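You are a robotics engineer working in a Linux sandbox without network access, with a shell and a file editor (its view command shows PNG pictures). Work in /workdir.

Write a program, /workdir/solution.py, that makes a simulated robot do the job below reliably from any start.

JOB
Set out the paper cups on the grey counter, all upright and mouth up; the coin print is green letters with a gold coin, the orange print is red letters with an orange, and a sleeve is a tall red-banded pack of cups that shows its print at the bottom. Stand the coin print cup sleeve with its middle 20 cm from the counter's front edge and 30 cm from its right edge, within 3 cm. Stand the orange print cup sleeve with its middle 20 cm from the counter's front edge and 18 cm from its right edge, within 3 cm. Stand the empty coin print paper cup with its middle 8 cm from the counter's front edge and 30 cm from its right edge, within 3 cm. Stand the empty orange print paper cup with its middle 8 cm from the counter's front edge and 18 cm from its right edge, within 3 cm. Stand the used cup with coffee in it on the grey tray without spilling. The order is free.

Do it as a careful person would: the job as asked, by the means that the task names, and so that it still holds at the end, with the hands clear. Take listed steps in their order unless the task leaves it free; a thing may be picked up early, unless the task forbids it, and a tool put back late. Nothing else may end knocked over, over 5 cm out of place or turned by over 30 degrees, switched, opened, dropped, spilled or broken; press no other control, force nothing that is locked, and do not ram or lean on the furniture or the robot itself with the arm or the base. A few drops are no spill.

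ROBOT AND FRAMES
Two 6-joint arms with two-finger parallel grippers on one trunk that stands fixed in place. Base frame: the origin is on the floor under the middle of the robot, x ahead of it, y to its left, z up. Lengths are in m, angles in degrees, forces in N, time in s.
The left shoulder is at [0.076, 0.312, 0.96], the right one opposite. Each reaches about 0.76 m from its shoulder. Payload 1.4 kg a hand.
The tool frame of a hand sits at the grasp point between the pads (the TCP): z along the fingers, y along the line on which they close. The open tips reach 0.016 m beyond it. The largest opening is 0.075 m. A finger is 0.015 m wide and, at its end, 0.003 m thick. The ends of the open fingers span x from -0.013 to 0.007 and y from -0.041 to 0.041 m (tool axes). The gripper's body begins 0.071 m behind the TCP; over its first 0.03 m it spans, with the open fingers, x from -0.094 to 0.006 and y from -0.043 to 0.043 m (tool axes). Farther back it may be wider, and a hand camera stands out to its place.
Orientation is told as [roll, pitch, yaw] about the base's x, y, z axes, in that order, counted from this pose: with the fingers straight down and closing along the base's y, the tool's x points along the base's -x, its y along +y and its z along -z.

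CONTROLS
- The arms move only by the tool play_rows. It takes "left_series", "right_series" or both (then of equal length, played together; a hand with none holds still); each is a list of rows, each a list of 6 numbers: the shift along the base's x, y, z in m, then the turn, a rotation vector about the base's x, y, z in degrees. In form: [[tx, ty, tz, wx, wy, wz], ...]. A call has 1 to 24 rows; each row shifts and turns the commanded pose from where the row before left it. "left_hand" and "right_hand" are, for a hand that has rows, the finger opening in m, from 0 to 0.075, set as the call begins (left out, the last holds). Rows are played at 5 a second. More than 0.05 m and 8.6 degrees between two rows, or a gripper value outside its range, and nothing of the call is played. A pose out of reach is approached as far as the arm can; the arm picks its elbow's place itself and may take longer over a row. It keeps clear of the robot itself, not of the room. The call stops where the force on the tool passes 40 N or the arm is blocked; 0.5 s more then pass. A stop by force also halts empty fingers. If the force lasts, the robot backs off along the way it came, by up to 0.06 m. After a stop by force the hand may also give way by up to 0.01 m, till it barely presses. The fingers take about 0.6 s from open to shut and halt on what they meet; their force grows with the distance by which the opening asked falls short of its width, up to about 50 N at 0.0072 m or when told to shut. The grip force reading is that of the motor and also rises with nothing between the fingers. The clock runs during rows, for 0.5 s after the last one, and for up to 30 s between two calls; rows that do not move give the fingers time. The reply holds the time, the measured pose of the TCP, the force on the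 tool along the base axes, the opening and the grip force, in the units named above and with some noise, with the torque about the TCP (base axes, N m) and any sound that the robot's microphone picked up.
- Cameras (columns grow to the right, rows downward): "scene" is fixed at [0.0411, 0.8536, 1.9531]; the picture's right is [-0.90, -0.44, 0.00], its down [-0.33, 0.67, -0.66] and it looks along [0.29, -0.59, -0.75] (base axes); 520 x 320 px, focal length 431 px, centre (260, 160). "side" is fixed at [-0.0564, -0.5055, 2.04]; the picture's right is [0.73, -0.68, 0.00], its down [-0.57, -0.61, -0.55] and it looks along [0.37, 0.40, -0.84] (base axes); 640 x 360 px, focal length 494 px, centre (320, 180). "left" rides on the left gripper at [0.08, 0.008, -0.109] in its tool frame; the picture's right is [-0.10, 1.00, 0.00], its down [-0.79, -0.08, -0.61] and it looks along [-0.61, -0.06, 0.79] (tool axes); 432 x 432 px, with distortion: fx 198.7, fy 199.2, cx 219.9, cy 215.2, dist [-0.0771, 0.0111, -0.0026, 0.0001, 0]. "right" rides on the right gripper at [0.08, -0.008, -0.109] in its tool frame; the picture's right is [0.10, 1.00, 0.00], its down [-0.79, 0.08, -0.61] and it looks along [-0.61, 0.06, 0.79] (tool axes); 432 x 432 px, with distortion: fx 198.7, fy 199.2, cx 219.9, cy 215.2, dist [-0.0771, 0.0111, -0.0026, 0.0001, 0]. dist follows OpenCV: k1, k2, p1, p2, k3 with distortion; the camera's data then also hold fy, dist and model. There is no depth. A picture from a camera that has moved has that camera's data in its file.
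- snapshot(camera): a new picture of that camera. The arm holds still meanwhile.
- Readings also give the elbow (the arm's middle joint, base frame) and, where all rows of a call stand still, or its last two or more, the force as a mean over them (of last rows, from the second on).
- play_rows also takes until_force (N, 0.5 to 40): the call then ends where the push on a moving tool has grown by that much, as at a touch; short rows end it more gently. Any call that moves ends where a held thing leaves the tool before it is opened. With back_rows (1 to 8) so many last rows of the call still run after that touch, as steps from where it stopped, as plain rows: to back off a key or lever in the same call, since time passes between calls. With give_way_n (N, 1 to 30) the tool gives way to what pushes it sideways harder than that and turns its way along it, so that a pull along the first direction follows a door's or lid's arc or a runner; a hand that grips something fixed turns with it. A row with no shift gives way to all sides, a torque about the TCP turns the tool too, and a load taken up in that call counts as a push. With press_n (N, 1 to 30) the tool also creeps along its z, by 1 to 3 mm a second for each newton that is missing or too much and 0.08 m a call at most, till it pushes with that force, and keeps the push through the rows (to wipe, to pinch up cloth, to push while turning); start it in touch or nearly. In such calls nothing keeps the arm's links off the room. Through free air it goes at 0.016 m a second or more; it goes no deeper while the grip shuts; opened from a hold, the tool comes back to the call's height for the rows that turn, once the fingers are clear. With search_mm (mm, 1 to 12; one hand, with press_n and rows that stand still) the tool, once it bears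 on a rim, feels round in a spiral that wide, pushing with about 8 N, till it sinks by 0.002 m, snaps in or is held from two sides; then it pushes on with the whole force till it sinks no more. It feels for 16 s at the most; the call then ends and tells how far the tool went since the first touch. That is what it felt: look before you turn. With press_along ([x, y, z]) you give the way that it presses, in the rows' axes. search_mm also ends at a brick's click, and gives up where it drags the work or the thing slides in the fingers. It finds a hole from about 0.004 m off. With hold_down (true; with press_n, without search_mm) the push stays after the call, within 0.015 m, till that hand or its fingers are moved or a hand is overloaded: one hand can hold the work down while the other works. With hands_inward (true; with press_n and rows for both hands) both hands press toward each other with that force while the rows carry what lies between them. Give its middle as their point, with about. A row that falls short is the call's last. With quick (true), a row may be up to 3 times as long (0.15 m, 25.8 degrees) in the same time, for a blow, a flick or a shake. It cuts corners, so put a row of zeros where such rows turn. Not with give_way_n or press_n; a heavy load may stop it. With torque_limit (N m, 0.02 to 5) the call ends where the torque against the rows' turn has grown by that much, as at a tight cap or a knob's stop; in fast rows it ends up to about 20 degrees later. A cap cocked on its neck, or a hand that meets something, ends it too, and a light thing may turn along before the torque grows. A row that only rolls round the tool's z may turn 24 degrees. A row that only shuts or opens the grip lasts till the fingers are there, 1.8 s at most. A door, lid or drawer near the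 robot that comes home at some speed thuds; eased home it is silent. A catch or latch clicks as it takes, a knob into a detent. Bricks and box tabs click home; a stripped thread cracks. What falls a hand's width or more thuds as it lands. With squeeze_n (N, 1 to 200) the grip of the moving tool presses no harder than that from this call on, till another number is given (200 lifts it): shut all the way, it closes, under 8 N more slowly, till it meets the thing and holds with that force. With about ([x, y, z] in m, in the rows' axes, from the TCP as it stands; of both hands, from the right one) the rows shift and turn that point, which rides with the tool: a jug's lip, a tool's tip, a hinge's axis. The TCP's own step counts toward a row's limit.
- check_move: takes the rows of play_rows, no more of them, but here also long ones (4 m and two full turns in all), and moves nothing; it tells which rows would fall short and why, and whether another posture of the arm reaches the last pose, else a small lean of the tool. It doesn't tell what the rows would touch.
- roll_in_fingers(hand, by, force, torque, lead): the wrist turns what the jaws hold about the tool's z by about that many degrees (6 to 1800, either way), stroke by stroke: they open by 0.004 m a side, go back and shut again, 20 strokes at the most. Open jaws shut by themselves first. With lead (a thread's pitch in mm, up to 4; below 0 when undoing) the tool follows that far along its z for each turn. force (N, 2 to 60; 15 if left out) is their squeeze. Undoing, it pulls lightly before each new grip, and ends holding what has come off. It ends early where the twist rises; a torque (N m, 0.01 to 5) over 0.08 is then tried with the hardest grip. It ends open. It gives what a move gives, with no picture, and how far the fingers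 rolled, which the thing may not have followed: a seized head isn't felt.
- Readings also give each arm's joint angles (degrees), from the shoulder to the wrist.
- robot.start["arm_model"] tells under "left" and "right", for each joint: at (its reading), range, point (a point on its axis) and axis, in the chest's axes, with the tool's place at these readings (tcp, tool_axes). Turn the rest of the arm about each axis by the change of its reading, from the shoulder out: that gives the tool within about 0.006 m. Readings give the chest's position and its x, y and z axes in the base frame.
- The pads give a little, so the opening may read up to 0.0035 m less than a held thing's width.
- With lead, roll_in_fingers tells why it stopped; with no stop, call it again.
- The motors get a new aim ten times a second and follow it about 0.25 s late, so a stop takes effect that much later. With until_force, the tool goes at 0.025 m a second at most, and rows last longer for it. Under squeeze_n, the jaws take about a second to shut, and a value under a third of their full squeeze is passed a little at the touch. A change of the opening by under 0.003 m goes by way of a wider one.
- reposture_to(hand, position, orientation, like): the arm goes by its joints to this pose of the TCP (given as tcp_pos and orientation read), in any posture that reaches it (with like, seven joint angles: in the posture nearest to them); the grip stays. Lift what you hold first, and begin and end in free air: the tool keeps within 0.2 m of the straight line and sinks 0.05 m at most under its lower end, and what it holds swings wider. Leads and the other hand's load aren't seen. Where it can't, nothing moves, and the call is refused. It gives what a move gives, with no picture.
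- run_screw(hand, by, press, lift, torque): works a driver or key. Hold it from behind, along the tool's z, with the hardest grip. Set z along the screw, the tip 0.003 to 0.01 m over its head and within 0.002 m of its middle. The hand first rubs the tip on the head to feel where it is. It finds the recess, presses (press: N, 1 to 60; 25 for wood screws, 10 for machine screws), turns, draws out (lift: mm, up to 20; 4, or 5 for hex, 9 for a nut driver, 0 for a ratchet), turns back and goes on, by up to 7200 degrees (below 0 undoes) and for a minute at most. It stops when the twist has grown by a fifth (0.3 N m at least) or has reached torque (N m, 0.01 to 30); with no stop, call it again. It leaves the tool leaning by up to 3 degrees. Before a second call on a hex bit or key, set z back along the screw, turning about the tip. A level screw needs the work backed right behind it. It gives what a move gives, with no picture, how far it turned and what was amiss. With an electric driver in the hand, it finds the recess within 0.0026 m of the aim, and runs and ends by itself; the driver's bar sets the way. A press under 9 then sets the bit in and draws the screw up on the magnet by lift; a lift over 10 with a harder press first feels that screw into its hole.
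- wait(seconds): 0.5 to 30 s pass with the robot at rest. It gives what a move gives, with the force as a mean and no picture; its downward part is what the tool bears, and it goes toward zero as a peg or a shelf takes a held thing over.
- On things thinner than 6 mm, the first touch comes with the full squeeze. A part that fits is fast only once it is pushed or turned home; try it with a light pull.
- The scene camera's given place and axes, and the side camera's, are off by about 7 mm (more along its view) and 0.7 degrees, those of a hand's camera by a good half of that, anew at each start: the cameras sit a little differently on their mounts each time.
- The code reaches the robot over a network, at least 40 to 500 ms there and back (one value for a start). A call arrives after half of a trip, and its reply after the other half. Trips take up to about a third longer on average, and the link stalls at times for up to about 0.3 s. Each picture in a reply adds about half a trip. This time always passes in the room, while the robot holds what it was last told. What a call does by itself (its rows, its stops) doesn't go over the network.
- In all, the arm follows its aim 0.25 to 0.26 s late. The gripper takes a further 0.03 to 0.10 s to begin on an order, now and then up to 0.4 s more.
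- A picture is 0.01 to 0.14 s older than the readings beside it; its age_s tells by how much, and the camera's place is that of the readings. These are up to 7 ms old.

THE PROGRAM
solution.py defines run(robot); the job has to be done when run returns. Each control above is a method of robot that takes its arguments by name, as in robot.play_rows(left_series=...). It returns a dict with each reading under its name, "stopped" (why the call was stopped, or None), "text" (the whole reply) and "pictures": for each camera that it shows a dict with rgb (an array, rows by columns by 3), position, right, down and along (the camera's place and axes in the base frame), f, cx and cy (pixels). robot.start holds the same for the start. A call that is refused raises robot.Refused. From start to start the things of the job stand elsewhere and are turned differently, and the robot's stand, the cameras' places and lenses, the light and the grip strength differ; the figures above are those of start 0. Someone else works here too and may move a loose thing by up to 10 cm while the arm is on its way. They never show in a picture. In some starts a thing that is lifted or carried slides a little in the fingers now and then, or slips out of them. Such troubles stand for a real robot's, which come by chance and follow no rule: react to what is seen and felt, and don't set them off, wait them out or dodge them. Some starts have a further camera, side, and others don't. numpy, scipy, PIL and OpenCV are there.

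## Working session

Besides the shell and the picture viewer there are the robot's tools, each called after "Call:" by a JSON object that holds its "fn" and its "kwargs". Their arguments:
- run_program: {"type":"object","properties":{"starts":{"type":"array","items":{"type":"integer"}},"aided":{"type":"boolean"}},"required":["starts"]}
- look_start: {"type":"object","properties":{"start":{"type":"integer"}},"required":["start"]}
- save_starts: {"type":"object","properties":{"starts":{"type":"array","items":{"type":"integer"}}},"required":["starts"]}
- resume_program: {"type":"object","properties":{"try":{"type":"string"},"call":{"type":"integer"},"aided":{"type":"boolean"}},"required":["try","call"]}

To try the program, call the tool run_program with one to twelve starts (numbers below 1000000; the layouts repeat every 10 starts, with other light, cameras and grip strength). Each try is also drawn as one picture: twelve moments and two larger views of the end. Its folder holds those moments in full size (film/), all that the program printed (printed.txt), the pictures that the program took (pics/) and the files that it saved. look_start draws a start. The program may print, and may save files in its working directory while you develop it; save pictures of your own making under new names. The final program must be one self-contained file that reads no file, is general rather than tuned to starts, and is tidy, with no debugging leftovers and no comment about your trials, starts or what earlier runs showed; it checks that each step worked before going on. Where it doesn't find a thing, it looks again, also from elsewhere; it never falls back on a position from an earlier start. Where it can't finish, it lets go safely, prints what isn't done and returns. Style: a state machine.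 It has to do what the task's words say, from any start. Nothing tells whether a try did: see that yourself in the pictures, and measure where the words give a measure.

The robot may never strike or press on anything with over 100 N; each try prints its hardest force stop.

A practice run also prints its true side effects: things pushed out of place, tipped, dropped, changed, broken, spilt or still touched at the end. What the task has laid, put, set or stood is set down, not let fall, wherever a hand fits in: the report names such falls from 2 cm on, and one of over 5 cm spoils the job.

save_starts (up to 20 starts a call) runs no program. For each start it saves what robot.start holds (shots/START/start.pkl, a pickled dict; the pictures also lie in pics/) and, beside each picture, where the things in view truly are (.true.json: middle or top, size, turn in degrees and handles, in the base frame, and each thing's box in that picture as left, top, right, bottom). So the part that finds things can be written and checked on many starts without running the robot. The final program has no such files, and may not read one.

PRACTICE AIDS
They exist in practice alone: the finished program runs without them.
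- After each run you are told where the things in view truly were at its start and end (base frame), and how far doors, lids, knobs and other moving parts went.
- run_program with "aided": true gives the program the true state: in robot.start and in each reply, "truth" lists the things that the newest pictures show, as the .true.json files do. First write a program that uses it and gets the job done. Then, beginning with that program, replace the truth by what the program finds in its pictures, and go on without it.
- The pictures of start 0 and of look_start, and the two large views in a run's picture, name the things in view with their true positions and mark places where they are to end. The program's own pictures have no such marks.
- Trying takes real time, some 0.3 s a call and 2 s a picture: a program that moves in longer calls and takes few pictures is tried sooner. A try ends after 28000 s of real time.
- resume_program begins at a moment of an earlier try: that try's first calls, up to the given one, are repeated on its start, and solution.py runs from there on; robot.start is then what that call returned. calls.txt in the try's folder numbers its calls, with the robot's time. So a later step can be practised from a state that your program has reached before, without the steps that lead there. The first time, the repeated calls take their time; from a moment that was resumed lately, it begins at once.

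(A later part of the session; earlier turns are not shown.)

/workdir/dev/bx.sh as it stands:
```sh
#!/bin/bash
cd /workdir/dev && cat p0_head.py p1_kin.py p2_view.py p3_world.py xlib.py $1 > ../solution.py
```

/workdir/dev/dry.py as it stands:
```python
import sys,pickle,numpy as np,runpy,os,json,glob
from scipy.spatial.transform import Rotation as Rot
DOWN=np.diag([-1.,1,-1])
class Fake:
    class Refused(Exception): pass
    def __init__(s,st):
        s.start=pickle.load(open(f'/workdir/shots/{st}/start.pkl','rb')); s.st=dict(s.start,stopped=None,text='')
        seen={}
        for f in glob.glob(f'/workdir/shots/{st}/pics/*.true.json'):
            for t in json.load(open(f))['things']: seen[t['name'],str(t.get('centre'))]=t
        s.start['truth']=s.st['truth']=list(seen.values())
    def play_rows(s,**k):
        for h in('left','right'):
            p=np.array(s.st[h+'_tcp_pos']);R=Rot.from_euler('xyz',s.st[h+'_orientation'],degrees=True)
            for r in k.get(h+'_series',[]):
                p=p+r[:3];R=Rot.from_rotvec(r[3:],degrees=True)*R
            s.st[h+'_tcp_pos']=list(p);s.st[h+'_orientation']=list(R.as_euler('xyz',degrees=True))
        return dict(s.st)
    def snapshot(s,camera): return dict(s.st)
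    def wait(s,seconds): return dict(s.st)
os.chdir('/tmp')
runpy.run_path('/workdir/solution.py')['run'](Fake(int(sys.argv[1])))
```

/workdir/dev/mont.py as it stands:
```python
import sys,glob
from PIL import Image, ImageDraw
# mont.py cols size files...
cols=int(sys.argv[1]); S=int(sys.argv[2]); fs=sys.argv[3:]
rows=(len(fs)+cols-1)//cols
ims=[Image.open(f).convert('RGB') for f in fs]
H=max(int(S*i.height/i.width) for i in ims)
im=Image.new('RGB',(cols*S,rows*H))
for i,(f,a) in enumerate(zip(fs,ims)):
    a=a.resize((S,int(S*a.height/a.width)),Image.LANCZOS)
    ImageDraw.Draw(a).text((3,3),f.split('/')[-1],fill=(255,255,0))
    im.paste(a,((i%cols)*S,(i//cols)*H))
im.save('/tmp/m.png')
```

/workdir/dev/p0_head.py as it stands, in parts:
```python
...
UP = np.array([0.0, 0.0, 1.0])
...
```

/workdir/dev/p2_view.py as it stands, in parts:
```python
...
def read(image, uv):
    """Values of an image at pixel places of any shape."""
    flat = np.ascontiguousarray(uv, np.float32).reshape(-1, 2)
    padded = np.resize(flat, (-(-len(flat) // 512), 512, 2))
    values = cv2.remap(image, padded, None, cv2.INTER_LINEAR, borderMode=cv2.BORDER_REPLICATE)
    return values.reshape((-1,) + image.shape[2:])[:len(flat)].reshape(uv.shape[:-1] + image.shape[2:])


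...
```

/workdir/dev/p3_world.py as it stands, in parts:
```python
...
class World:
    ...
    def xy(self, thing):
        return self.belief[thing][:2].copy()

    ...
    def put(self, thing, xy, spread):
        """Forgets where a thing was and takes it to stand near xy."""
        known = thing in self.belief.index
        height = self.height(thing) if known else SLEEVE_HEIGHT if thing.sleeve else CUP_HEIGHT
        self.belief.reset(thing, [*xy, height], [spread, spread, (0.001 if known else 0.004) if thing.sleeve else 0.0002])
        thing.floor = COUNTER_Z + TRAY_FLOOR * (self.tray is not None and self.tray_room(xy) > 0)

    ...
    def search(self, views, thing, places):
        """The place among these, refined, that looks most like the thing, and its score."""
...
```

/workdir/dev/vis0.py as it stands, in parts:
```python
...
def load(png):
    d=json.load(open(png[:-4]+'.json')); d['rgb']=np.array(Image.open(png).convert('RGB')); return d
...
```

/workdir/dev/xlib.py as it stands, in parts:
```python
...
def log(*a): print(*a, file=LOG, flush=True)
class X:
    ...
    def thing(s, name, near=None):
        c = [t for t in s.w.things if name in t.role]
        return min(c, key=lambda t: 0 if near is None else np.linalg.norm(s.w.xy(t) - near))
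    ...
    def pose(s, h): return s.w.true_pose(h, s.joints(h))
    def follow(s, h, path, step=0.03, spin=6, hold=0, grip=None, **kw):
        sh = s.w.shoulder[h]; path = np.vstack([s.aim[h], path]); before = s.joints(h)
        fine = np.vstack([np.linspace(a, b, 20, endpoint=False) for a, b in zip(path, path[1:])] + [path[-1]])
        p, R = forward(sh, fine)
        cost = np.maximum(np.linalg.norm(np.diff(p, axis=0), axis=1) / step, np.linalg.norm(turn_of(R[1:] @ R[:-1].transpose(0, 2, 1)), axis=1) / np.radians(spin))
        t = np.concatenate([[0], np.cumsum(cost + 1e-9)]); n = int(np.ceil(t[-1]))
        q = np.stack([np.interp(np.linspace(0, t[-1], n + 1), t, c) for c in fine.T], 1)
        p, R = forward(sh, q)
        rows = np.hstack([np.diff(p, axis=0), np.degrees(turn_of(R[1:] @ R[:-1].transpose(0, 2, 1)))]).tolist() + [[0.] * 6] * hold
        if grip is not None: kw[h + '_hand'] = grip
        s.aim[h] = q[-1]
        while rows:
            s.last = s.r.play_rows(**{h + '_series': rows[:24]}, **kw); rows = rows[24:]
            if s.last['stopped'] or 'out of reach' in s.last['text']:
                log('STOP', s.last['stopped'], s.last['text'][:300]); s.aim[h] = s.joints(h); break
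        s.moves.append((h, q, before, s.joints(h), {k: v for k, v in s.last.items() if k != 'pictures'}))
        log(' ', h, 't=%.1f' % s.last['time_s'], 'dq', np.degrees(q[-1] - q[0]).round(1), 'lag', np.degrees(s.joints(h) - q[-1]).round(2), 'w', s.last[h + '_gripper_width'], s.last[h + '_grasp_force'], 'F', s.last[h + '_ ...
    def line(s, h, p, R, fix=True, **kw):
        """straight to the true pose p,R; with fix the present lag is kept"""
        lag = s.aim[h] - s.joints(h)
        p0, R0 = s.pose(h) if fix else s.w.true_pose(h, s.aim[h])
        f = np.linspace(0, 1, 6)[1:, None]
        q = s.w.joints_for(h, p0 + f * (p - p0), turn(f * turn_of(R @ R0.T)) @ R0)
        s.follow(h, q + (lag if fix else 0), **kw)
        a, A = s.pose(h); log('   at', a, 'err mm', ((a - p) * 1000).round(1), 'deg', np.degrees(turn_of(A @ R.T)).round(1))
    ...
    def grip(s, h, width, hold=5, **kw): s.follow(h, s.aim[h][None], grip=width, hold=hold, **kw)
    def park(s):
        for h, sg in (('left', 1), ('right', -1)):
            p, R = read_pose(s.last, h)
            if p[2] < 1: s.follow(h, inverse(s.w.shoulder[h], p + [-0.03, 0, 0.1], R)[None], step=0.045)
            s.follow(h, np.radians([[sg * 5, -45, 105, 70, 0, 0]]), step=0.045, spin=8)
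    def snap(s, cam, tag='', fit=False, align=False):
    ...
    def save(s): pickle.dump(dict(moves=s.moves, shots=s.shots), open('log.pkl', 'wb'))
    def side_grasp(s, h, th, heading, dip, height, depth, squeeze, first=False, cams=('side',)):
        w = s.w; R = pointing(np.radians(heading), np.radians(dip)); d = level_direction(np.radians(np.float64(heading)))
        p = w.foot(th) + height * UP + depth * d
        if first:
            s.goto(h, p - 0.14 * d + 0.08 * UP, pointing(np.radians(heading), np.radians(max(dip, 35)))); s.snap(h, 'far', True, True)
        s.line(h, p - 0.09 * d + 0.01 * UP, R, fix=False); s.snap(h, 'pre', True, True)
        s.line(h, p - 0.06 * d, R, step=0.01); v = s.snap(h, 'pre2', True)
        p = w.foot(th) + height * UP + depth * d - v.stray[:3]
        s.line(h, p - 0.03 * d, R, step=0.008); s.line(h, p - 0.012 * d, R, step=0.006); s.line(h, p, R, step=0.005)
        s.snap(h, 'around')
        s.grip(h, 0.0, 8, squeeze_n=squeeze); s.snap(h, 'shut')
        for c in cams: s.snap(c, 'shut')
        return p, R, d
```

```bash
cd /workdir && cut -c1-330 runs/008_start0/log.txt | sed -e "s/('orange cup', \[[^)]*), //g; s/('coin cup', \[[^)]*), //g; s/('coin cup sleeve', \[[^)]*), //g"; ls runs/008_start0/pics | head -40; python3 dev/mont.py 4 400 $(ls runs/008_start0/pics/*.png | tail -13 | head -12)
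```

```text
  left t=2.2 dq [-31.2 -46.2  14.4 -16.4  -0.6 -36. ] lag [ 1.22  0.14 -0.33  0.59 -1.08  0.66] w 0.0753 0.0 F [0.4, -1.7, 3.1] 
  right t=3.5 dq [ -0.1 -10.7 -12.1  22.8  -0.   -0.1] lag [ 0.33  0.37  0.71 -0.49  0.    0.23] w 0.0749 0.1 F [-1.8, -1.6, -3.2] 
  right t=5.6 dq [ -4.6 -42.2  -1.3  -7.   -0.2   0.3] lag [ 0.86  0.16  0.58 -0.04 -0.47  0.49] w 0.0749 0.1 F [-1.2, -0.2, -2.0] 
  right t=8.2 dq [ 10.6  34.   11.4 -50.4  -0.5   0.3] lag [-0.35 -0.41 -0.38  0.39  0.04 -0.03] w 0.0749 0.1 F [0.1, -2.0, 3.5] 
snap 0 right far 
   fit stray [-0.3  0.2  0.5] [ 0.03  0.03 -0.02] [('orange print', [0.42, 0.76]), ('orange print', [1.0, 0.81]), ('coin print c', [1.0, 0.77]), ('orange print', [1.0, 0.77])]
  right t=10.1 dq [ -0.5  15.8  15.8 -41.7   0.3  -1.5] lag [ 0.24 -0.97 -0.01  0.67 -0.29  0.49] w 0.0749 0.0 F [0.2, 1.8, 3.8] 
   at [ 0.4997 -0.257   0.9731] err mm [-1.7  1.3  5.1] deg [ 0.4 -0.3 -0.2]
snap 1 right pre 
   fit stray [-0.8  0.8 -0.9] [ 0.03 -0.07  0.24] [('orange print', [1.0, 0.84]), ('coin print c', [0.77, 0.78]), ('orange print', [0.52, 0.73])]
  right t=12.1 dq [-0.3  8.6 -6.6 -1.5  0.  -0.5] lag [ 0.2  -1.3   0.71  0.66 -0.27  0.34] w 0.0749 0.1 F [-6.4, -0.7, 4.5] 
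   at [ 0.528  -0.2564  0.9556] err mm [-3.2 -0.7 -2.4] deg [-0.2  0.4  0. ]
snap 2 right pre2 
   fit stray [-1.4 -0.4 -0.7] [0.01 0.04 0.07] [('orange print', [0.85, 0.85]), ('coin print c', [0.75, 0.76]), ('orange print', [0.7, 0.75])]
  right t=14.2 dq [ 0.   6.5 -9.2  2.3  0.   0.1] lag [ 0.24 -0.57  0.34  0.31 -0.3   0.32] w 0.0749 0.1 F [-2.8, -0.5, 2.4] 
   at [ 0.565  -0.2527  0.9562] err mm [ 2.3  0.4 -2.5] deg [-0.  0.  0.]
  right t=15.6 dq [-0.   2.7 -4.5  1.8  0.   0. ] lag [ 0.24 -0.73  0.65 -0.23 -0.3   0.25] w 0.0749 0.1 F [-5.5, -0.2, 0.5] 
   at [ 0.5805 -0.2516  0.9599] err mm [-0.2 -0.   1.1] deg [-0.  -0.4  0. ]
  right t=16.9 dq [-0.   2.4 -3.7  1.6  0.   0.1] lag [ 0.27 -0.66  0.91 -1.04 -0.32  0.21] w 0.0749 0.0 F [-2.7, 0.0, 1.3] 
   at [ 0.5933 -0.2503  0.9591] err mm [0.6 0.2 0.4] deg [-0.  -0.5  0. ]
snap 3 right around [('orange cup sleeve', [0.599, -0.25, 1.005], 1)]
  right t=19.9 dq [0. 0. 0. 0. 0. 0.] lag [ 0.16 -0.58  0.55 -0.57 -0.14  0.11] w 0.0704 16.6 F [-4.2, 0.3, -0.1] 
snap 4 right shut [('orange cup sleeve', [0.6, -0.251, 1.006], 1)]
snap 5 side shut [('orange cup sleeve', [0.6, -0.251, 1.006], 1)]
  right t=21.7 dq [ 0.1 -3.  -3.3  6.6 -0.2  0.1] lag [ 0.05  0.98  1.72 -0.17  0.1  -0.07] w 0.0704 16.2 F [-0.7, 0.4, -4.4] 
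   at [ 0.5874 -0.2515  0.9638] err mm [ -5.3  -1.  -24.9] deg [-0.4  3.1  0.2]
snap 6 right lifted [('orange cup sleeve', [0.597, -0.252, 1.009], 5)]
snap 7 side lifted [('orange cup sleeve', [0.597, -0.252, 1.009], 5)]
  right t=23.9 dq [  4.1 -13.   13.8  -3.9  -4.    1.6] lag [-0.25  0.95 -0.39  1.57  0.12 -0.3 ] w 0.0704 16.4 F [7.4, -0.4, 0.4] 
   at [ 0.5377 -0.2325  0.9987] err mm [ 5.1 -2.  10. ] deg [-0.1 -0.4 -0.2]
snap 8 right moved [('orange cup sleeve', [0.544, -0.234, 1.044], 1)]
  right t=25.9 dq [ 0.3  2.5  4.8 -6.9 -0.   0.2] lag [-0.06 -0.16 -0.09  1.7  -0.18 -0.24] w 0.0704 16.6 F [0.1, -1.4, 1.4] 
   at [ 0.5308 -0.23    0.9734] err mm [-1.8  0.5  6.6] deg [ 0.1 -0.7 -0.1]
  right t=27.8 dq [-0.2  2.4  0.8 -2.5  0.3 -0.1] lag [-0.02 -0.39 -0.02  1.28 -0.34 -0.16] w 0.0704 16.8 F [-3.2, 0.0, -0.6] 
   at [ 0.5332 -0.2304  0.9597] err mm [0.6 0.1 3. ] deg [ 0.1 -0.6 -0.1]
snap 9 right down [('orange cup sleeve', [0.539, -0.232, 1.005], 1)]
  right t=30.1 dq [0. 0. 0. 0. 0. 0.] lag [ 0.12 -0.38  0.04  0.52 -0.47 -0.11] w 0.0748 0.1 F [-0.3, -0.2, 1.8] 
snap 10 right open [('orange cup sleeve', [0.539, -0.232, 1.005], 1)]
  right t=32.6 dq [  1.2 -19.3  19.5   1.1  -1.    0.3] lag [-0.27  0.68 -0.36 -1.12  0.13  0.  ] w 0.0748 0.0 F [3.5, -0.3, -0.5] 
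   at [ 0.4484 -0.2384  0.9643] err mm [ 5.4 -0.   1.6] deg [ 0.5 -0.9  0.1]
snap 11 right back [('orange cup sleeve', [0.538, -0.232, 1.005], 0)]
snap 12 side back [('orange cup sleeve', [0.538, -0.232, 1.005], 0)]
000_left.json
000_left.png
000_right.json
000_right.png
000_scene.json
000_scene.png
000_side.json
000_side.png
006_right.json
006_right.png
008_right.json
008_right.png
011_right.json
011_right.png
015_right.json
015_right.png
018_right.json
018_right.png
019_side.json
019_side.png
021_right.json
021_right.png
022_side.json
022_side.png
024_right.json
024_right.png
028_right.json
028_right.png
030_right.json
030_right.png
033_right.json
033_right.png
034_side.json
034_side.png
```

View /tmp/m.png

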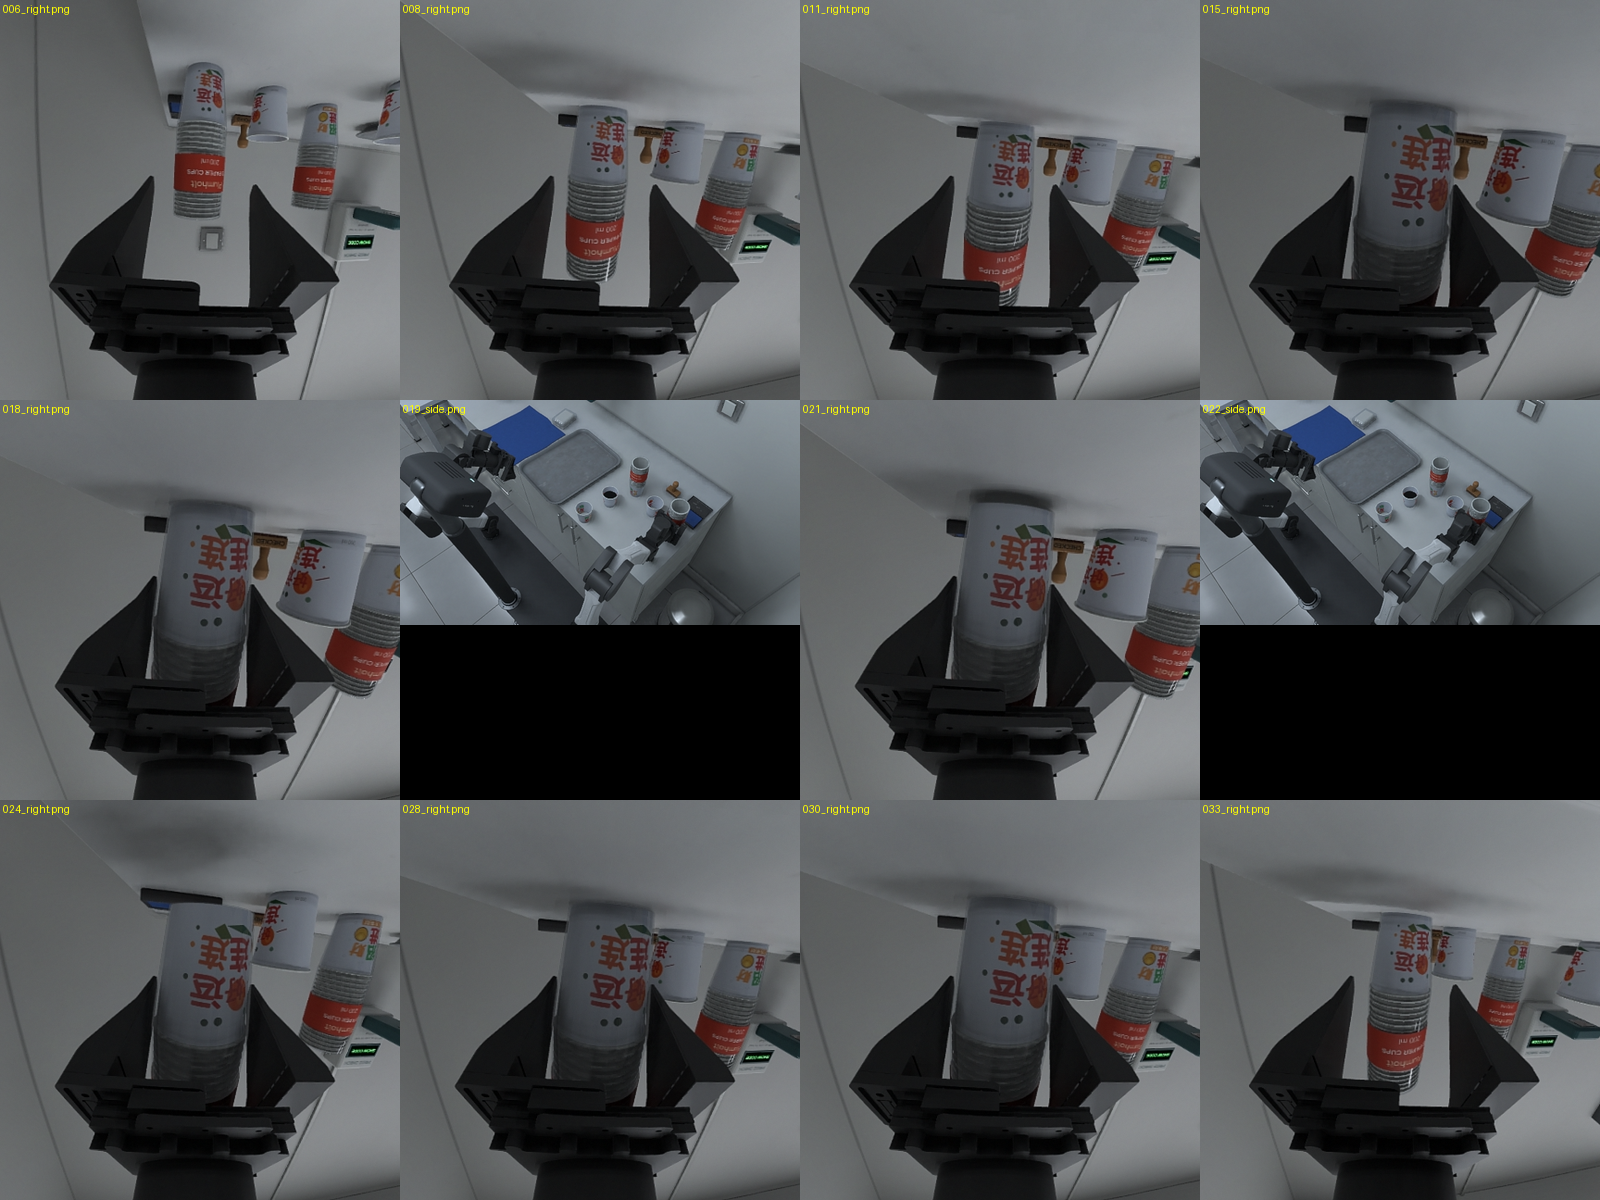

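```bash
cd /workdir
cat > dev/x2.py <<'E'
def cycle(x, h, th, heading, dip, height, depth, squeeze, first, shift):
    w = x.w
    log('=== ', th.role, heading, dip, height, depth, squeeze)
    p, R, d = x.side_grasp(h, th, heading, dip, height, depth, squeeze, first, cams=())
    x.line(h, p + 0.03 * UP, R, step=0.01); x.line(h, p + 0.03 * UP, R, step=0.01); x.snap(h, 'lifted')
    p = p + shift
    x.line(h, p + 0.03 * UP, R, step=0.02); x.grip(h, None, 10)
    x.line(h, p + 0.012 * UP, R, step=0.008); x.line(h, p + 0.004 * UP, R, step=0.004); x.line(h, p - 0.002 * UP, R, step=0.003); x.snap(h, 'down')
    x.grip(h, 0.075, 4)
    x.line(h, p - 0.08 * d + 0.01 * UP, R, step=0.012); x.snap(h, 'back')
    w.put(th, w.xy(th) + shift[:2], 0.006); x.snap(h, 'back', True)
def run(robot):
    x = X(robot); x.park(); w = x.w
    try:
        h = 'left'; th = x.thing('coin print paper cup')
        cycle(x, h, th, -45, 45, 0.035, -0.006, 15, True, np.array([0.02, -0.03, 0]))
        cycle(x, h, th, -45, 30, 0.045, 0.0, 15, False, np.array([0.0, -0.03, 0]))
        cycle(x, h, th, -45, 60, 0.045, -0.012, 15, False, np.array([0.0, -0.03, 0]))
        p, R = x.pose(h); x.line(h, p + 0.1 * UP, R)
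        th = x.thing('orange print paper cup', [0.53, 0.036])
        cycle(x, h, th, -45, 40, 0.04, -0.004, 25, True, np.array([-0.03, 0.03, 0]))
        cycle(x, h, th, -45, 40, 0.06, -0.002, 200, False, np.array([-0.03, 0.0, 0]))
    finally: x.save()
E
dev/bx.sh x2.py; python3 dev/dry.py 0; tail -1 /tmp/log.txt | cut -c1-200
```

```text
   fit stray [-0.6  0.2  0.1] [-0.03  0.03  0.02] [('orange print', [1.0, 0.27]), ('orange print', [0.63, 0.71]), ('coin print p', [0.45, 0.21]), ('coin print c', [1.0, 0.77]), ('orange print', [0.07,
```

Call:
{"fn": "run_program", "kwargs": {"starts": [0], "aided": true}}

```text
start 0: the program ran to its end; ended at 156 s after 123 calls; force stops 0; side effects: cup broken; cup broken; picture: runs/009_start0/film.png
truly, at the start (base frame, m): orange print paper cup middle [0.53, 0.036, 0.939], turned -141.0 degrees; tray top [0.544, 0.326, 0.904], turned 177.0 degrees; orange print paper cup middle [0.63, -0.131, 0.939], turned 176.0 degrees; service counter top [0.48, 0.44, 0.9], turned -90.0 degrees; coin print paper cup middle [0.394, 0.054, 0.939], turned 0.0 degrees; coin print cup sleeve middle [0.658, -0.005, 1.002], turned -82.0 degrees; orange print cup sleeve middle [0.597, -0.25, 1.005], turned -107.0 degrees; sorting tray middle [0.544, 0.326, 0.911], turned 177.0 degrees; microfibre cloth middle [0.51, 0.669, 0.903], its own corners [[0.345, 0.839, 0.903], [0.343, 0.515, 0.904], [0.666, 0.507, 0.903], [0.668, 0.829, 0.905]], 100% lying open; right stock cupboard door middle [0.394, -0.084, 0.51], turned to 0.0 degrees (shut 0.0, open 108.0); ink pad middle [0.76, -0.254, 0.908], turned -90.0 degrees
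truly, at the end (base frame, m): orange print paper cup middle [0.469, 0.06, 0.939], turned -141.0 degrees; tray top [0.544, 0.326, 0.904], turned 177.0 degrees; orange print paper cup middle [0.63, -0.131, 0.939], turned 176.0 degrees; service counter top [0.48, 0.44, 0.9], turned -90.0 degrees; coin print paper cup middle [0.413, -0.039, 0.939], turned -1.0 degrees; coin print cup sleeve middle [0.658, -0.005, 1.002], turned -82.0 degrees; orange print cup sleeve middle [0.597, -0.25, 1.005], turned -107.0 degrees; sorting tray middle [0.544, 0.326, 0.911], turned 177.0 degrees; rubber stamp middle [0.78, -0.124, 0.939], turned -90.0 degrees
truly, parts that move: right stock cupboard door turns from 0 (shut) to 108 (open) degrees: 0 at the start, 0 to 0 on the way, 0 at the end
```

```bash
cd /workdir && cat > dev/show.py <<'E'
import sys,re
# show.py log.txt : compact view, truth only of things that moved/tilted
prev={}
for l in open(sys.argv[1]):
    l=l.rstrip()
    if l.startswith('snap') and '[(' in l:
        head,T=l.split('[(',1); T=eval('[('+T); out=[]
        for n,c,t in T:
            k=(n,tuple(c),t)
            if k not in prev: out.append(k)
            prev[k]=1
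        print(head,out)
    elif 'fit stray' in l: print(l[:60])
    elif len(sys.argv)>2 or not l.startswith('  left') and not l.startswith('  right') : print(l[:200])
    elif 'dq [0. 0. 0. 0. 0. 0.]' in l: print('   ',l[l.index(' w '):])
E
python3 dev/show.py runs/009_start0/log.txt | grep -v '^   at' | grep -v 'fit stray'; grep -i -n 'sound\|crack\|crush' runs/009_start0/calls.txt | head; python3 - <<'E'
import pickle
L=pickle.load(open('/workdir/runs/009_start0/log.pkl','rb'))
print(L['moves'][10][4].keys()); print(L['moves'][10][4]['text'])
import re
for i,m in enumerate(L['moves']):
    t=m[4]['text']
    for l in t.split('\n'):
        if re.search('hear|sound|crack|crush|micro',l): print(i,l)
E
```

```text
===  coin print paper cup -45 45 0.035 -0.006 15
snap 0 left far
snap 1 left pre
snap 2 left pre2
snap 3 left around  [('orange cup', (0.53, 0.036, 0.939), 0), ('orange cup', (0.63, -0.131, 0.939), 0), ('coin cup', (0.394, 0.054, 0.939), 0), ('coin cup sleeve', (0.658, -0.005, 1.002), 0), ('orange cup sleeve', (0.597, -0.25, 1.005), 0)]
     w 0.0541 7.4 F [0.7, 1.6, 1.5]
snap 4 left shut  [('coin cup', (0.396, 0.053, 0.94), 1)]
snap 5 left lifted  [('coin cup', (0.392, 0.056, 0.966), 1)]
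     w 0.0455 9.1 F [-3.5, 2.9, -1.1]
snap 6 left down  [('coin cup', (0.416, 0.023, 0.94), 1)]
     w 0.0749 0.0 F [0.4, 0.0, 1.7]
snap 7 left back  [('coin cup', (0.416, 0.023, 0.939), 0)]
snap 8 left back
===  coin print paper cup -45 30 0.045 0.0 15
snap 9 left pre
snap 10 left pre2
snap 11 left around  []
     w 0.0466 9.4 F [-2.0, 2.4, 1.0]
snap 12 left shut  [('coin cup', (0.414, 0.021, 0.94), 0)]
snap 13 left lifted  [('coin cup', (0.412, 0.022, 0.968), 0)]
     w 0.0466 9.5 F [-2.3, 2.5, -1.5]
snap 14 left down  [('coin cup', (0.414, -0.009, 0.94), 0)]
     w 0.0745 0.0 F [-0.4, -0.8, 2.5]
snap 15 left back  [('coin cup', (0.414, -0.009, 0.939), 0)]
snap 16 left back
===  coin print paper cup -45 60 0.045 -0.012 15
snap 17 left pre
snap 18 left pre2
snap 19 left around  []
     w 0.0453 7.9 F [-1.8, 3.2, -0.5]
snap 20 left shut  [('coin cup', (0.413, -0.011, 0.939), 0)]
snap 21 left lifted  [('coin cup', (0.411, -0.01, 0.965), 1)]
     w 0.0441 9.4 F [-2.3, 3.3, -2.4]
snap 22 left down  [('coin cup', (0.413, -0.039, 0.94), 0)]
     w 0.075 0.0 F [-2.0, 3.3, 0.1]
snap 23 left back  [('coin cup', (0.413, -0.039, 0.939), 0)]
snap 24 left back
===  orange print paper cup -45 40 0.04 -0.004 25
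snap 25 left far
snap 26 left pre
snap 27 left pre2
snap 28 left around  []
     w 0.0395 19.9 F [-7.2, 3.3, -0.9]
snap 29 left shut  [('orange cup', (0.531, 0.035, 0.94), 1)]
snap 30 left lifted  [('orange cup', (0.529, 0.036, 0.959), 1)]
     w 0.024 23.1 F [5.0, -2.7, -0.9]
snap 31 left down  [('orange cup', (0.5, 0.064, 0.94), 1)]
     w 0.0742 0.0 F [-2.8, 1.3, 1.2]
snap 32 left back  [('orange cup', (0.501, 0.063, 0.939), 1)]
snap 33 left back
===  orange print paper cup -45 40 0.06 -0.002 200
snap 34 left pre
snap 35 left pre2
snap 36 left around  []
     w 0.0236 49.1 F [-2.2, 1.4, -1.0]
snap 37 left shut  [('orange cup', (0.499, 0.062, 0.94), 1)]
snap 38 left lifted  [('orange cup', (0.496, 0.062, 0.965), 1)]
     w 0.0236 49.2 F [3.1, -1.4, -0.6]
snap 39 left down  [('orange cup', (0.468, 0.061, 0.94), 1)]
     w 0.0749 0.1 F [-1.1, 1.0, 0.6]
snap 40 left back  [('orange cup', (0.469, 0.06, 0.939), 1)]
snap 41 left back
dict_keys(['stopped', 'text', 'time_s', 'left_tcp_pos', 'left_orientation', 'left_wrist_force', 'left_torque', 'left_gripper_width', 'left_grasp_force', 'left_joint angles', 'left_elbow', 'right_tcp_pos', 'right_orientation', 'right_wrist_force', 'right_torque', 'right_gripper_width', 'right_grasp_force', 'right_joint angles', 'right_elbow', "left joints allow a turn about the tool's z of", 'chest position', 'chest axes', 'heard', 'truth'])
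time_s: 21.7
left_tcp_pos: [0.384, 0.0447, 0.9731]
left_orientation: [-0.5, -48.9, -43.2]
left_wrist_force: [1.8, -2.6, -0.5]
left_torque: [-0.09, -0.08, 0.0]
left_gripper_width: 0.0491
left_grasp_force: 8.8
left_joint angles: [36.4, -0.8, 0.0, 118.2, 13.9, 84.4, -4.5]
left_elbow: [0.0731, 0.2915, 1.2236]
right_tcp_pos: [0.231, -0.314, 1.1303]
right_orientation: [0.1, -49.6, -5.0]
right_wrist_force: [0.1, 1.1, -2.1]
right_torque: [0.0, 0.0, -0.02]
right_gripper_width: 0.0749
right_grasp_force: 0.0
right_joint angles: [-4.4, -45.0, 0.0, 105.5, 69.9, 90.3, 0.4]
right_elbow: [-0.1068, -0.285, 1.1463]
left joints allow a turn about the tool's z of: [110.0, -120.0]
chest position: [0.0002, 0.0001, 0.9599]
chest axes: [[1.0, 0.0, 0.0], [0.0, 1.0, 0.0], [0.0, 0.0, 1.0]]
heard: crack
10 heard: crack
56 heard: crack
```

View /workdir/runs/009_start0/film.png

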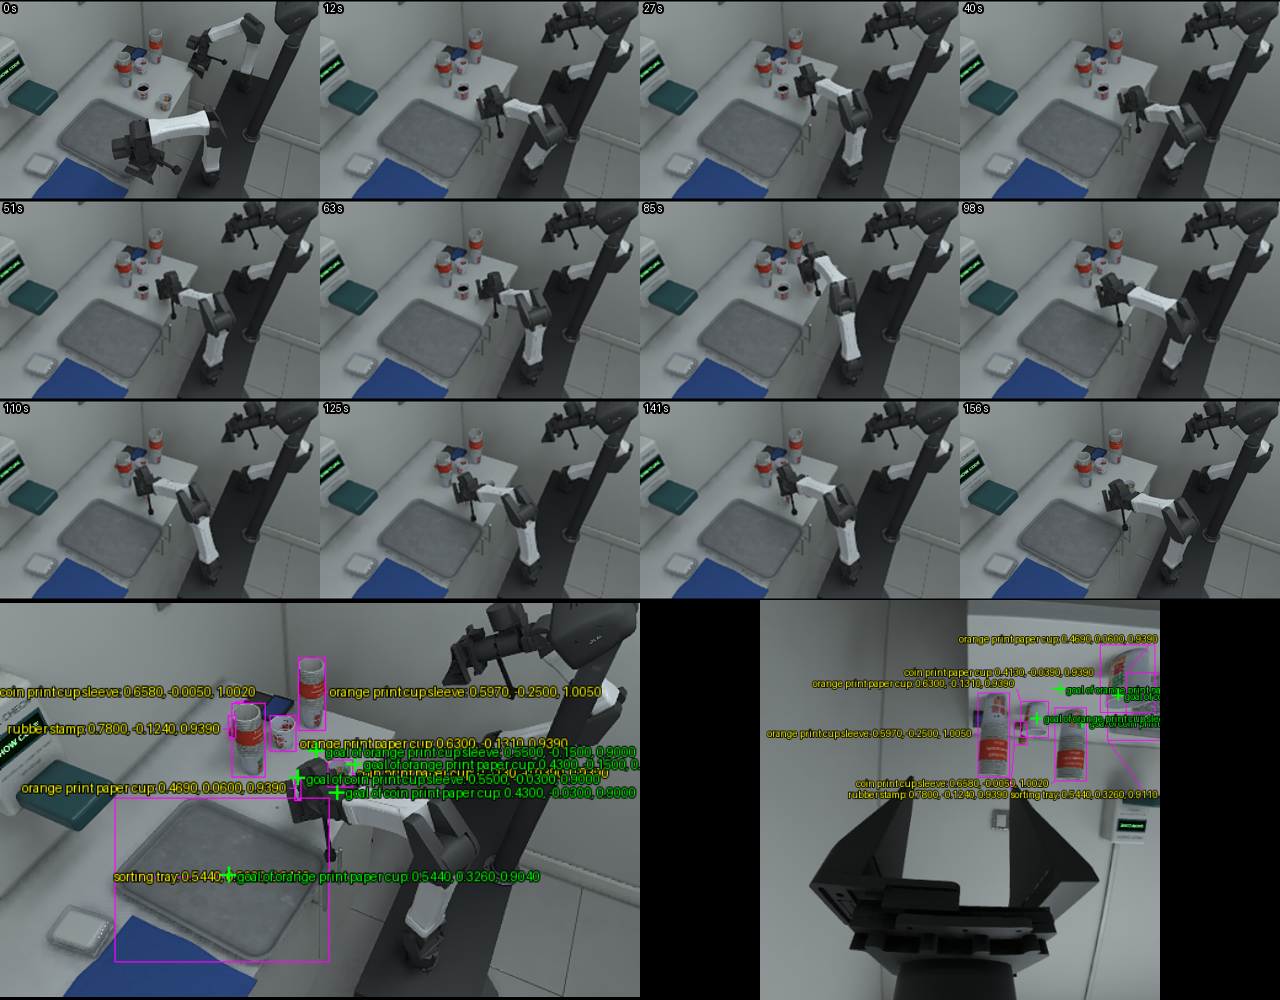

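```bash
cd /workdir; python3 - <<'E'
import pickle,cv2,numpy as np
L=pickle.load(open('/workdir/runs/009_start0/log.pkl','rb'))
ims=[]
for i in (2,3,4,5,7,11,12,19,28,29,30,32):
    t,c,r,l=L['shots'][i]; a=np.asarray(r['pictures'][c]['rgb']); a=(255*(a/255)**0.6).astype('uint8').copy()
    cv2.putText(a,f"{i} {t} {l['left_gripper_width']}",(5,20),0,0.6,(255,255,0),2); ims.append(a)
cv2.imwrite('/tmp/m.png',np.vstack([np.hstack(ims[i:i+4]) for i in (0,4,8)])[...,::-1])
for i in list(range(7,16))+list(range(53,62)): m=L['moves'][i][4]; print(i,m['time_s'],m['left_gripper_width'],m['left_grasp_force'],m['heard'])
E
```

```text
Traceback (most recent call last):
  File "<stdin>", line 8, in <module>
KeyError: 'heard'
```

View /tmp/m.png

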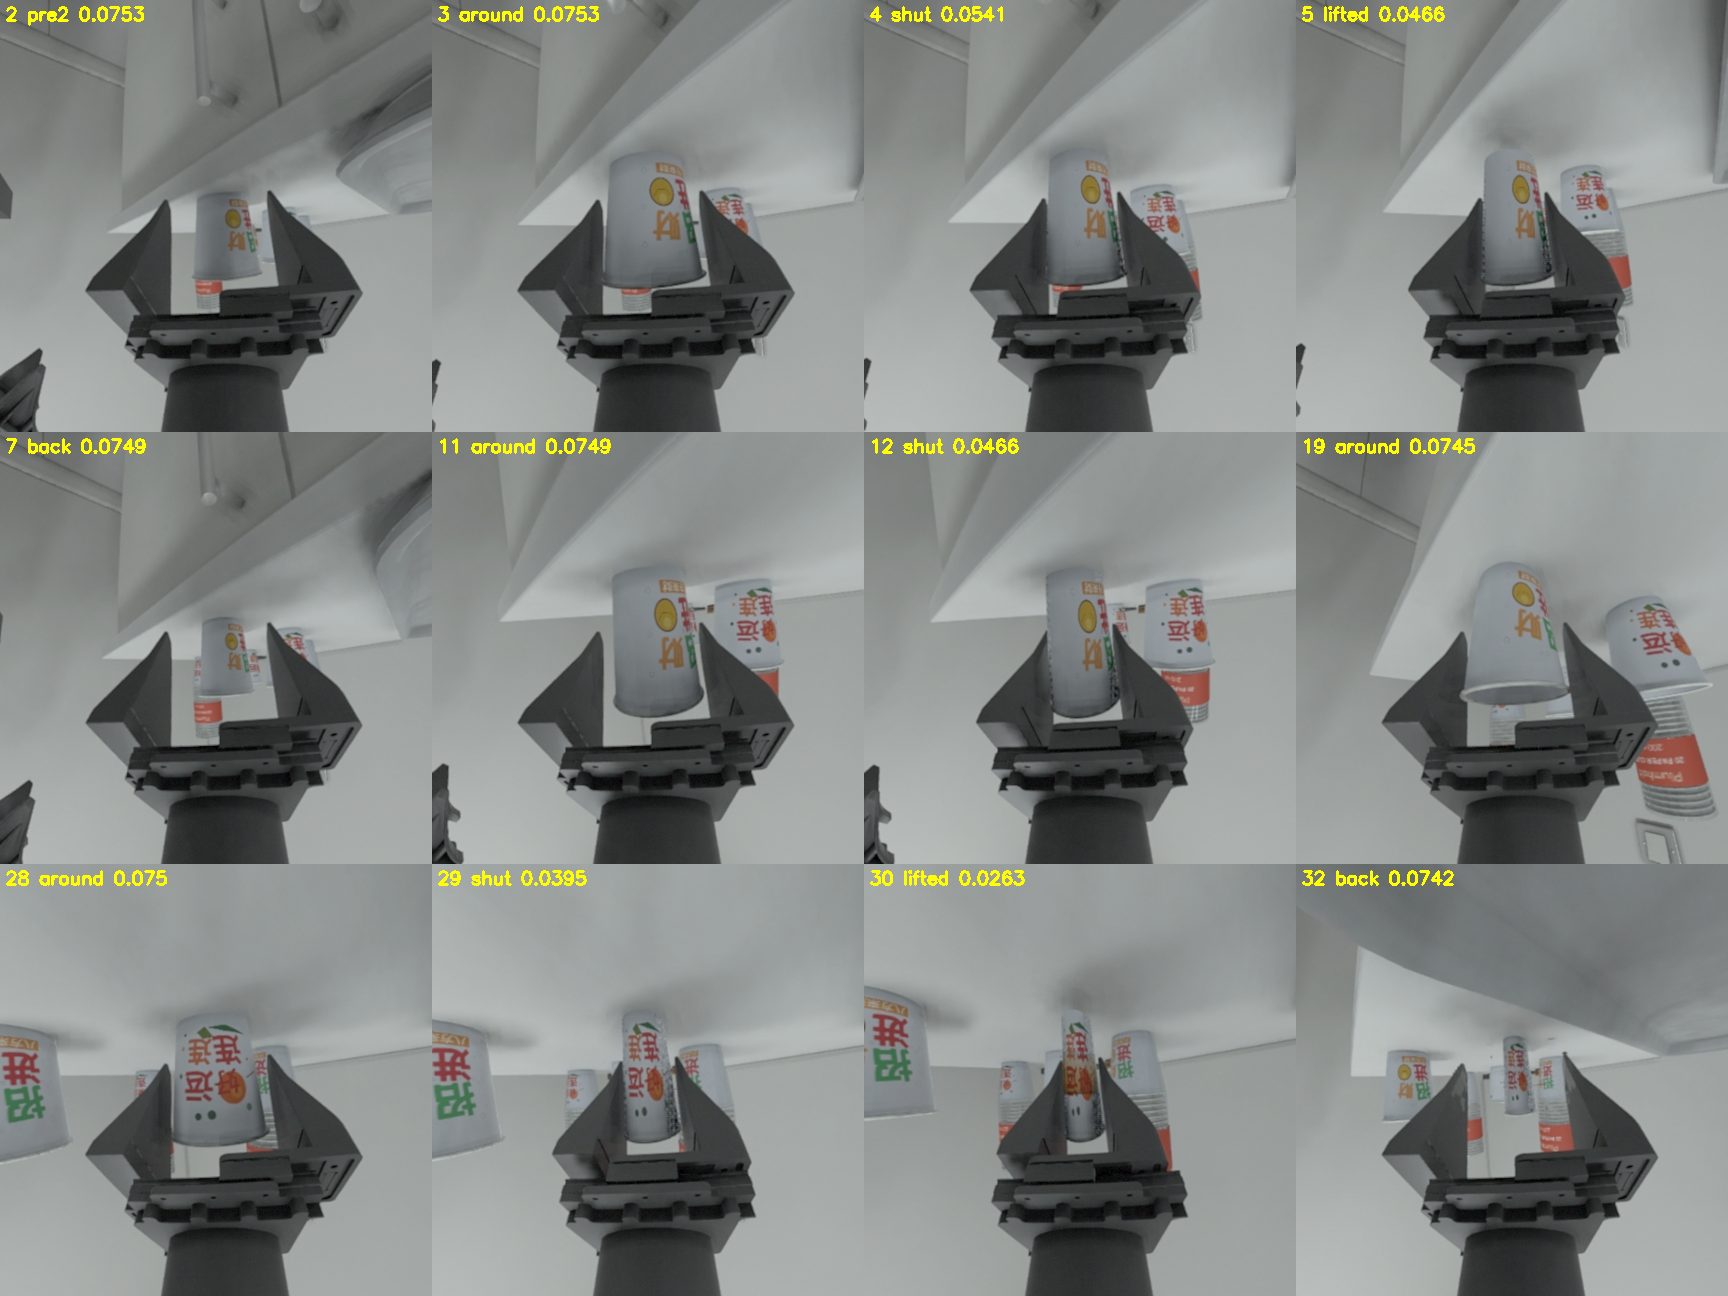

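```bash
cd /workdir && sed -i "s/s.last.get('sound', '')/s.last.get('heard', '')/" dev/xlib.py && python3 - <<'E'
p='/workdir/dev/xlib.py'; s=open(p).read()
s=s.replace("first=False, cams=('side',))","first=False, cams=('side',), width=0.0)")
s=s.replace("s.grip(h, 0.0, 8, squeeze_n=squeeze); s.snap(h, 'shut')","s.grip(h, width, 8, squeeze_n=squeeze); s.snap(h, 'shut')")
open(p,'w').write(s)
E
cat > dev/x3.py <<'E'
def cycle(x, h, th, heading, dip, height, depth, squeeze, first, shift, width=0.0, steps=()):
    w = x.w
    log('=== ', th.role, heading, dip, height, depth, squeeze, width)
    p, R, d = x.side_grasp(h, th, heading, dip, height, depth, squeeze, first, cams=(), width=width)
    for k in steps: x.grip(h, k, 5)
    x.grip(h, None, 8)
    x.line(h, p + 0.03 * UP, R, step=0.01); x.line(h, p + 0.03 * UP, R, step=0.01); x.snap(h, 'lifted')
    p = p + shift
    x.line(h, p + 0.03 * UP, R, step=0.02); x.grip(h, None, 20); x.snap(h, 'moved')
    x.line(h, p + 0.012 * UP, R, step=0.008); x.line(h, p + 0.004 * UP, R, step=0.004); x.line(h, p - 0.002 * UP, R, step=0.003); x.snap(h, 'down')
    x.grip(h, 0.075, 4)
    x.line(h, p - 0.08 * d + 0.01 * UP, R, step=0.012); x.snap(h, 'back')
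    w.put(th, w.xy(th) + shift[:2], 0.006); x.snap(h, 'back', True)
def run(robot):
    x = X(robot); x.park(); w = x.w
    try:
        h = 'left'; th = x.thing('coin print paper cup')
        cycle(x, h, th, -45, 45, 0.035, -0.006, 200, True, np.array([0.02, -0.03, 0]), 0.0715, (0.068, 0.0645, 0.061))
        cycle(x, h, th, -45, 30, 0.045, 0.0, 2, False, np.array([0.0, -0.03, 0]))
        cycle(x, h, th, -45, 22, 0.056, 0.0, 4, False, np.array([0.0, -0.03, 0]), 0.058)
        p, R = x.pose(h); x.line(h, p + 0.1 * UP, R)
        th = x.thing('orange print paper cup', [0.53, 0.036])
        cycle(x, h, th, -45, 40, 0.04, -0.004, 3, True, np.array([-0.03, 0.03, 0]))
        cycle(x, h, th, -45, 40, 0.055, -0.002, 200, False, np.array([-0.03, 0.0, 0]), 0.064)
    finally: x.save()
E
dev/bx.sh x3.py; python3 dev/dry.py 0; tail -1 /tmp/log.txt | cut -c1-200
```

```text
   fit stray [-0.6  0.2  0.1] [-0.03  0.03  0.02] [('orange print', [1.0, 0.27]), ('orange print', [0.63, 0.71]), ('coin print p', [0.45, 0.21]), ('coin print c', [1.0, 0.77]), ('orange print', [0.07,
```

Call:
{"fn": "run_program", "kwargs": {"starts": [0], "aided": true}}

```text
start 0: the program ran to its end; ended at 179 s after 136 calls; force stops 0; side effects: none; picture: runs/010_start0/film.png
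truly, at the start (base frame, m): orange print paper cup middle [0.53, 0.036, 0.939], turned -141.0 degrees; tray top [0.544, 0.326, 0.904], turned 177.0 degrees; orange print paper cup middle [0.63, -0.131, 0.939], turned 176.0 degrees; service counter top [0.48, 0.44, 0.9], turned -90.0 degrees; coin print paper cup middle [0.394, 0.054, 0.939], turned 0.0 degrees; coin print cup sleeve middle [0.658, -0.005, 1.002], turned -82.0 degrees; orange print cup sleeve middle [0.597, -0.25, 1.005], turned -107.0 degrees; sorting tray middle [0.544, 0.326, 0.911], turned 177.0 degrees; microfibre cloth middle [0.51, 0.669, 0.903], its own corners [[0.345, 0.839, 0.903], [0.343, 0.515, 0.904], [0.666, 0.507, 0.903], [0.668, 0.829, 0.905]], 100% lying open; right stock cupboard door middle [0.394, -0.084, 0.51], turned to 0.0 degrees (shut 0.0, open 108.0); ink pad middle [0.76, -0.254, 0.908], turned -90.0 degrees
truly, at the end (base frame, m): orange print paper cup middle [0.471, 0.062, 0.939], turned -141.0 degrees; tray top [0.544, 0.326, 0.904], turned 177.0 degrees; orange print paper cup middle [0.63, -0.131, 0.939], turned 176.0 degrees; service counter top [0.48, 0.44, 0.9], turned -90.0 degrees; coin print paper cup middle [0.416, -0.038, 0.939], turned 8.0 degrees; coin print cup sleeve middle [0.658, -0.005, 1.002], turned -82.0 degrees; orange print cup sleeve middle [0.597, -0.25, 1.005], turned -107.0 degrees; sorting tray middle [0.544, 0.326, 0.911], turned 177.0 degrees; rubber stamp middle [0.78, -0.124, 0.939], turned -90.0 degrees
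truly, parts that move: right stock cupboard door turns from 0 (shut) to 108 (open) degrees: 0 at the start, 0 to 0 on the way, 0 at the end
```

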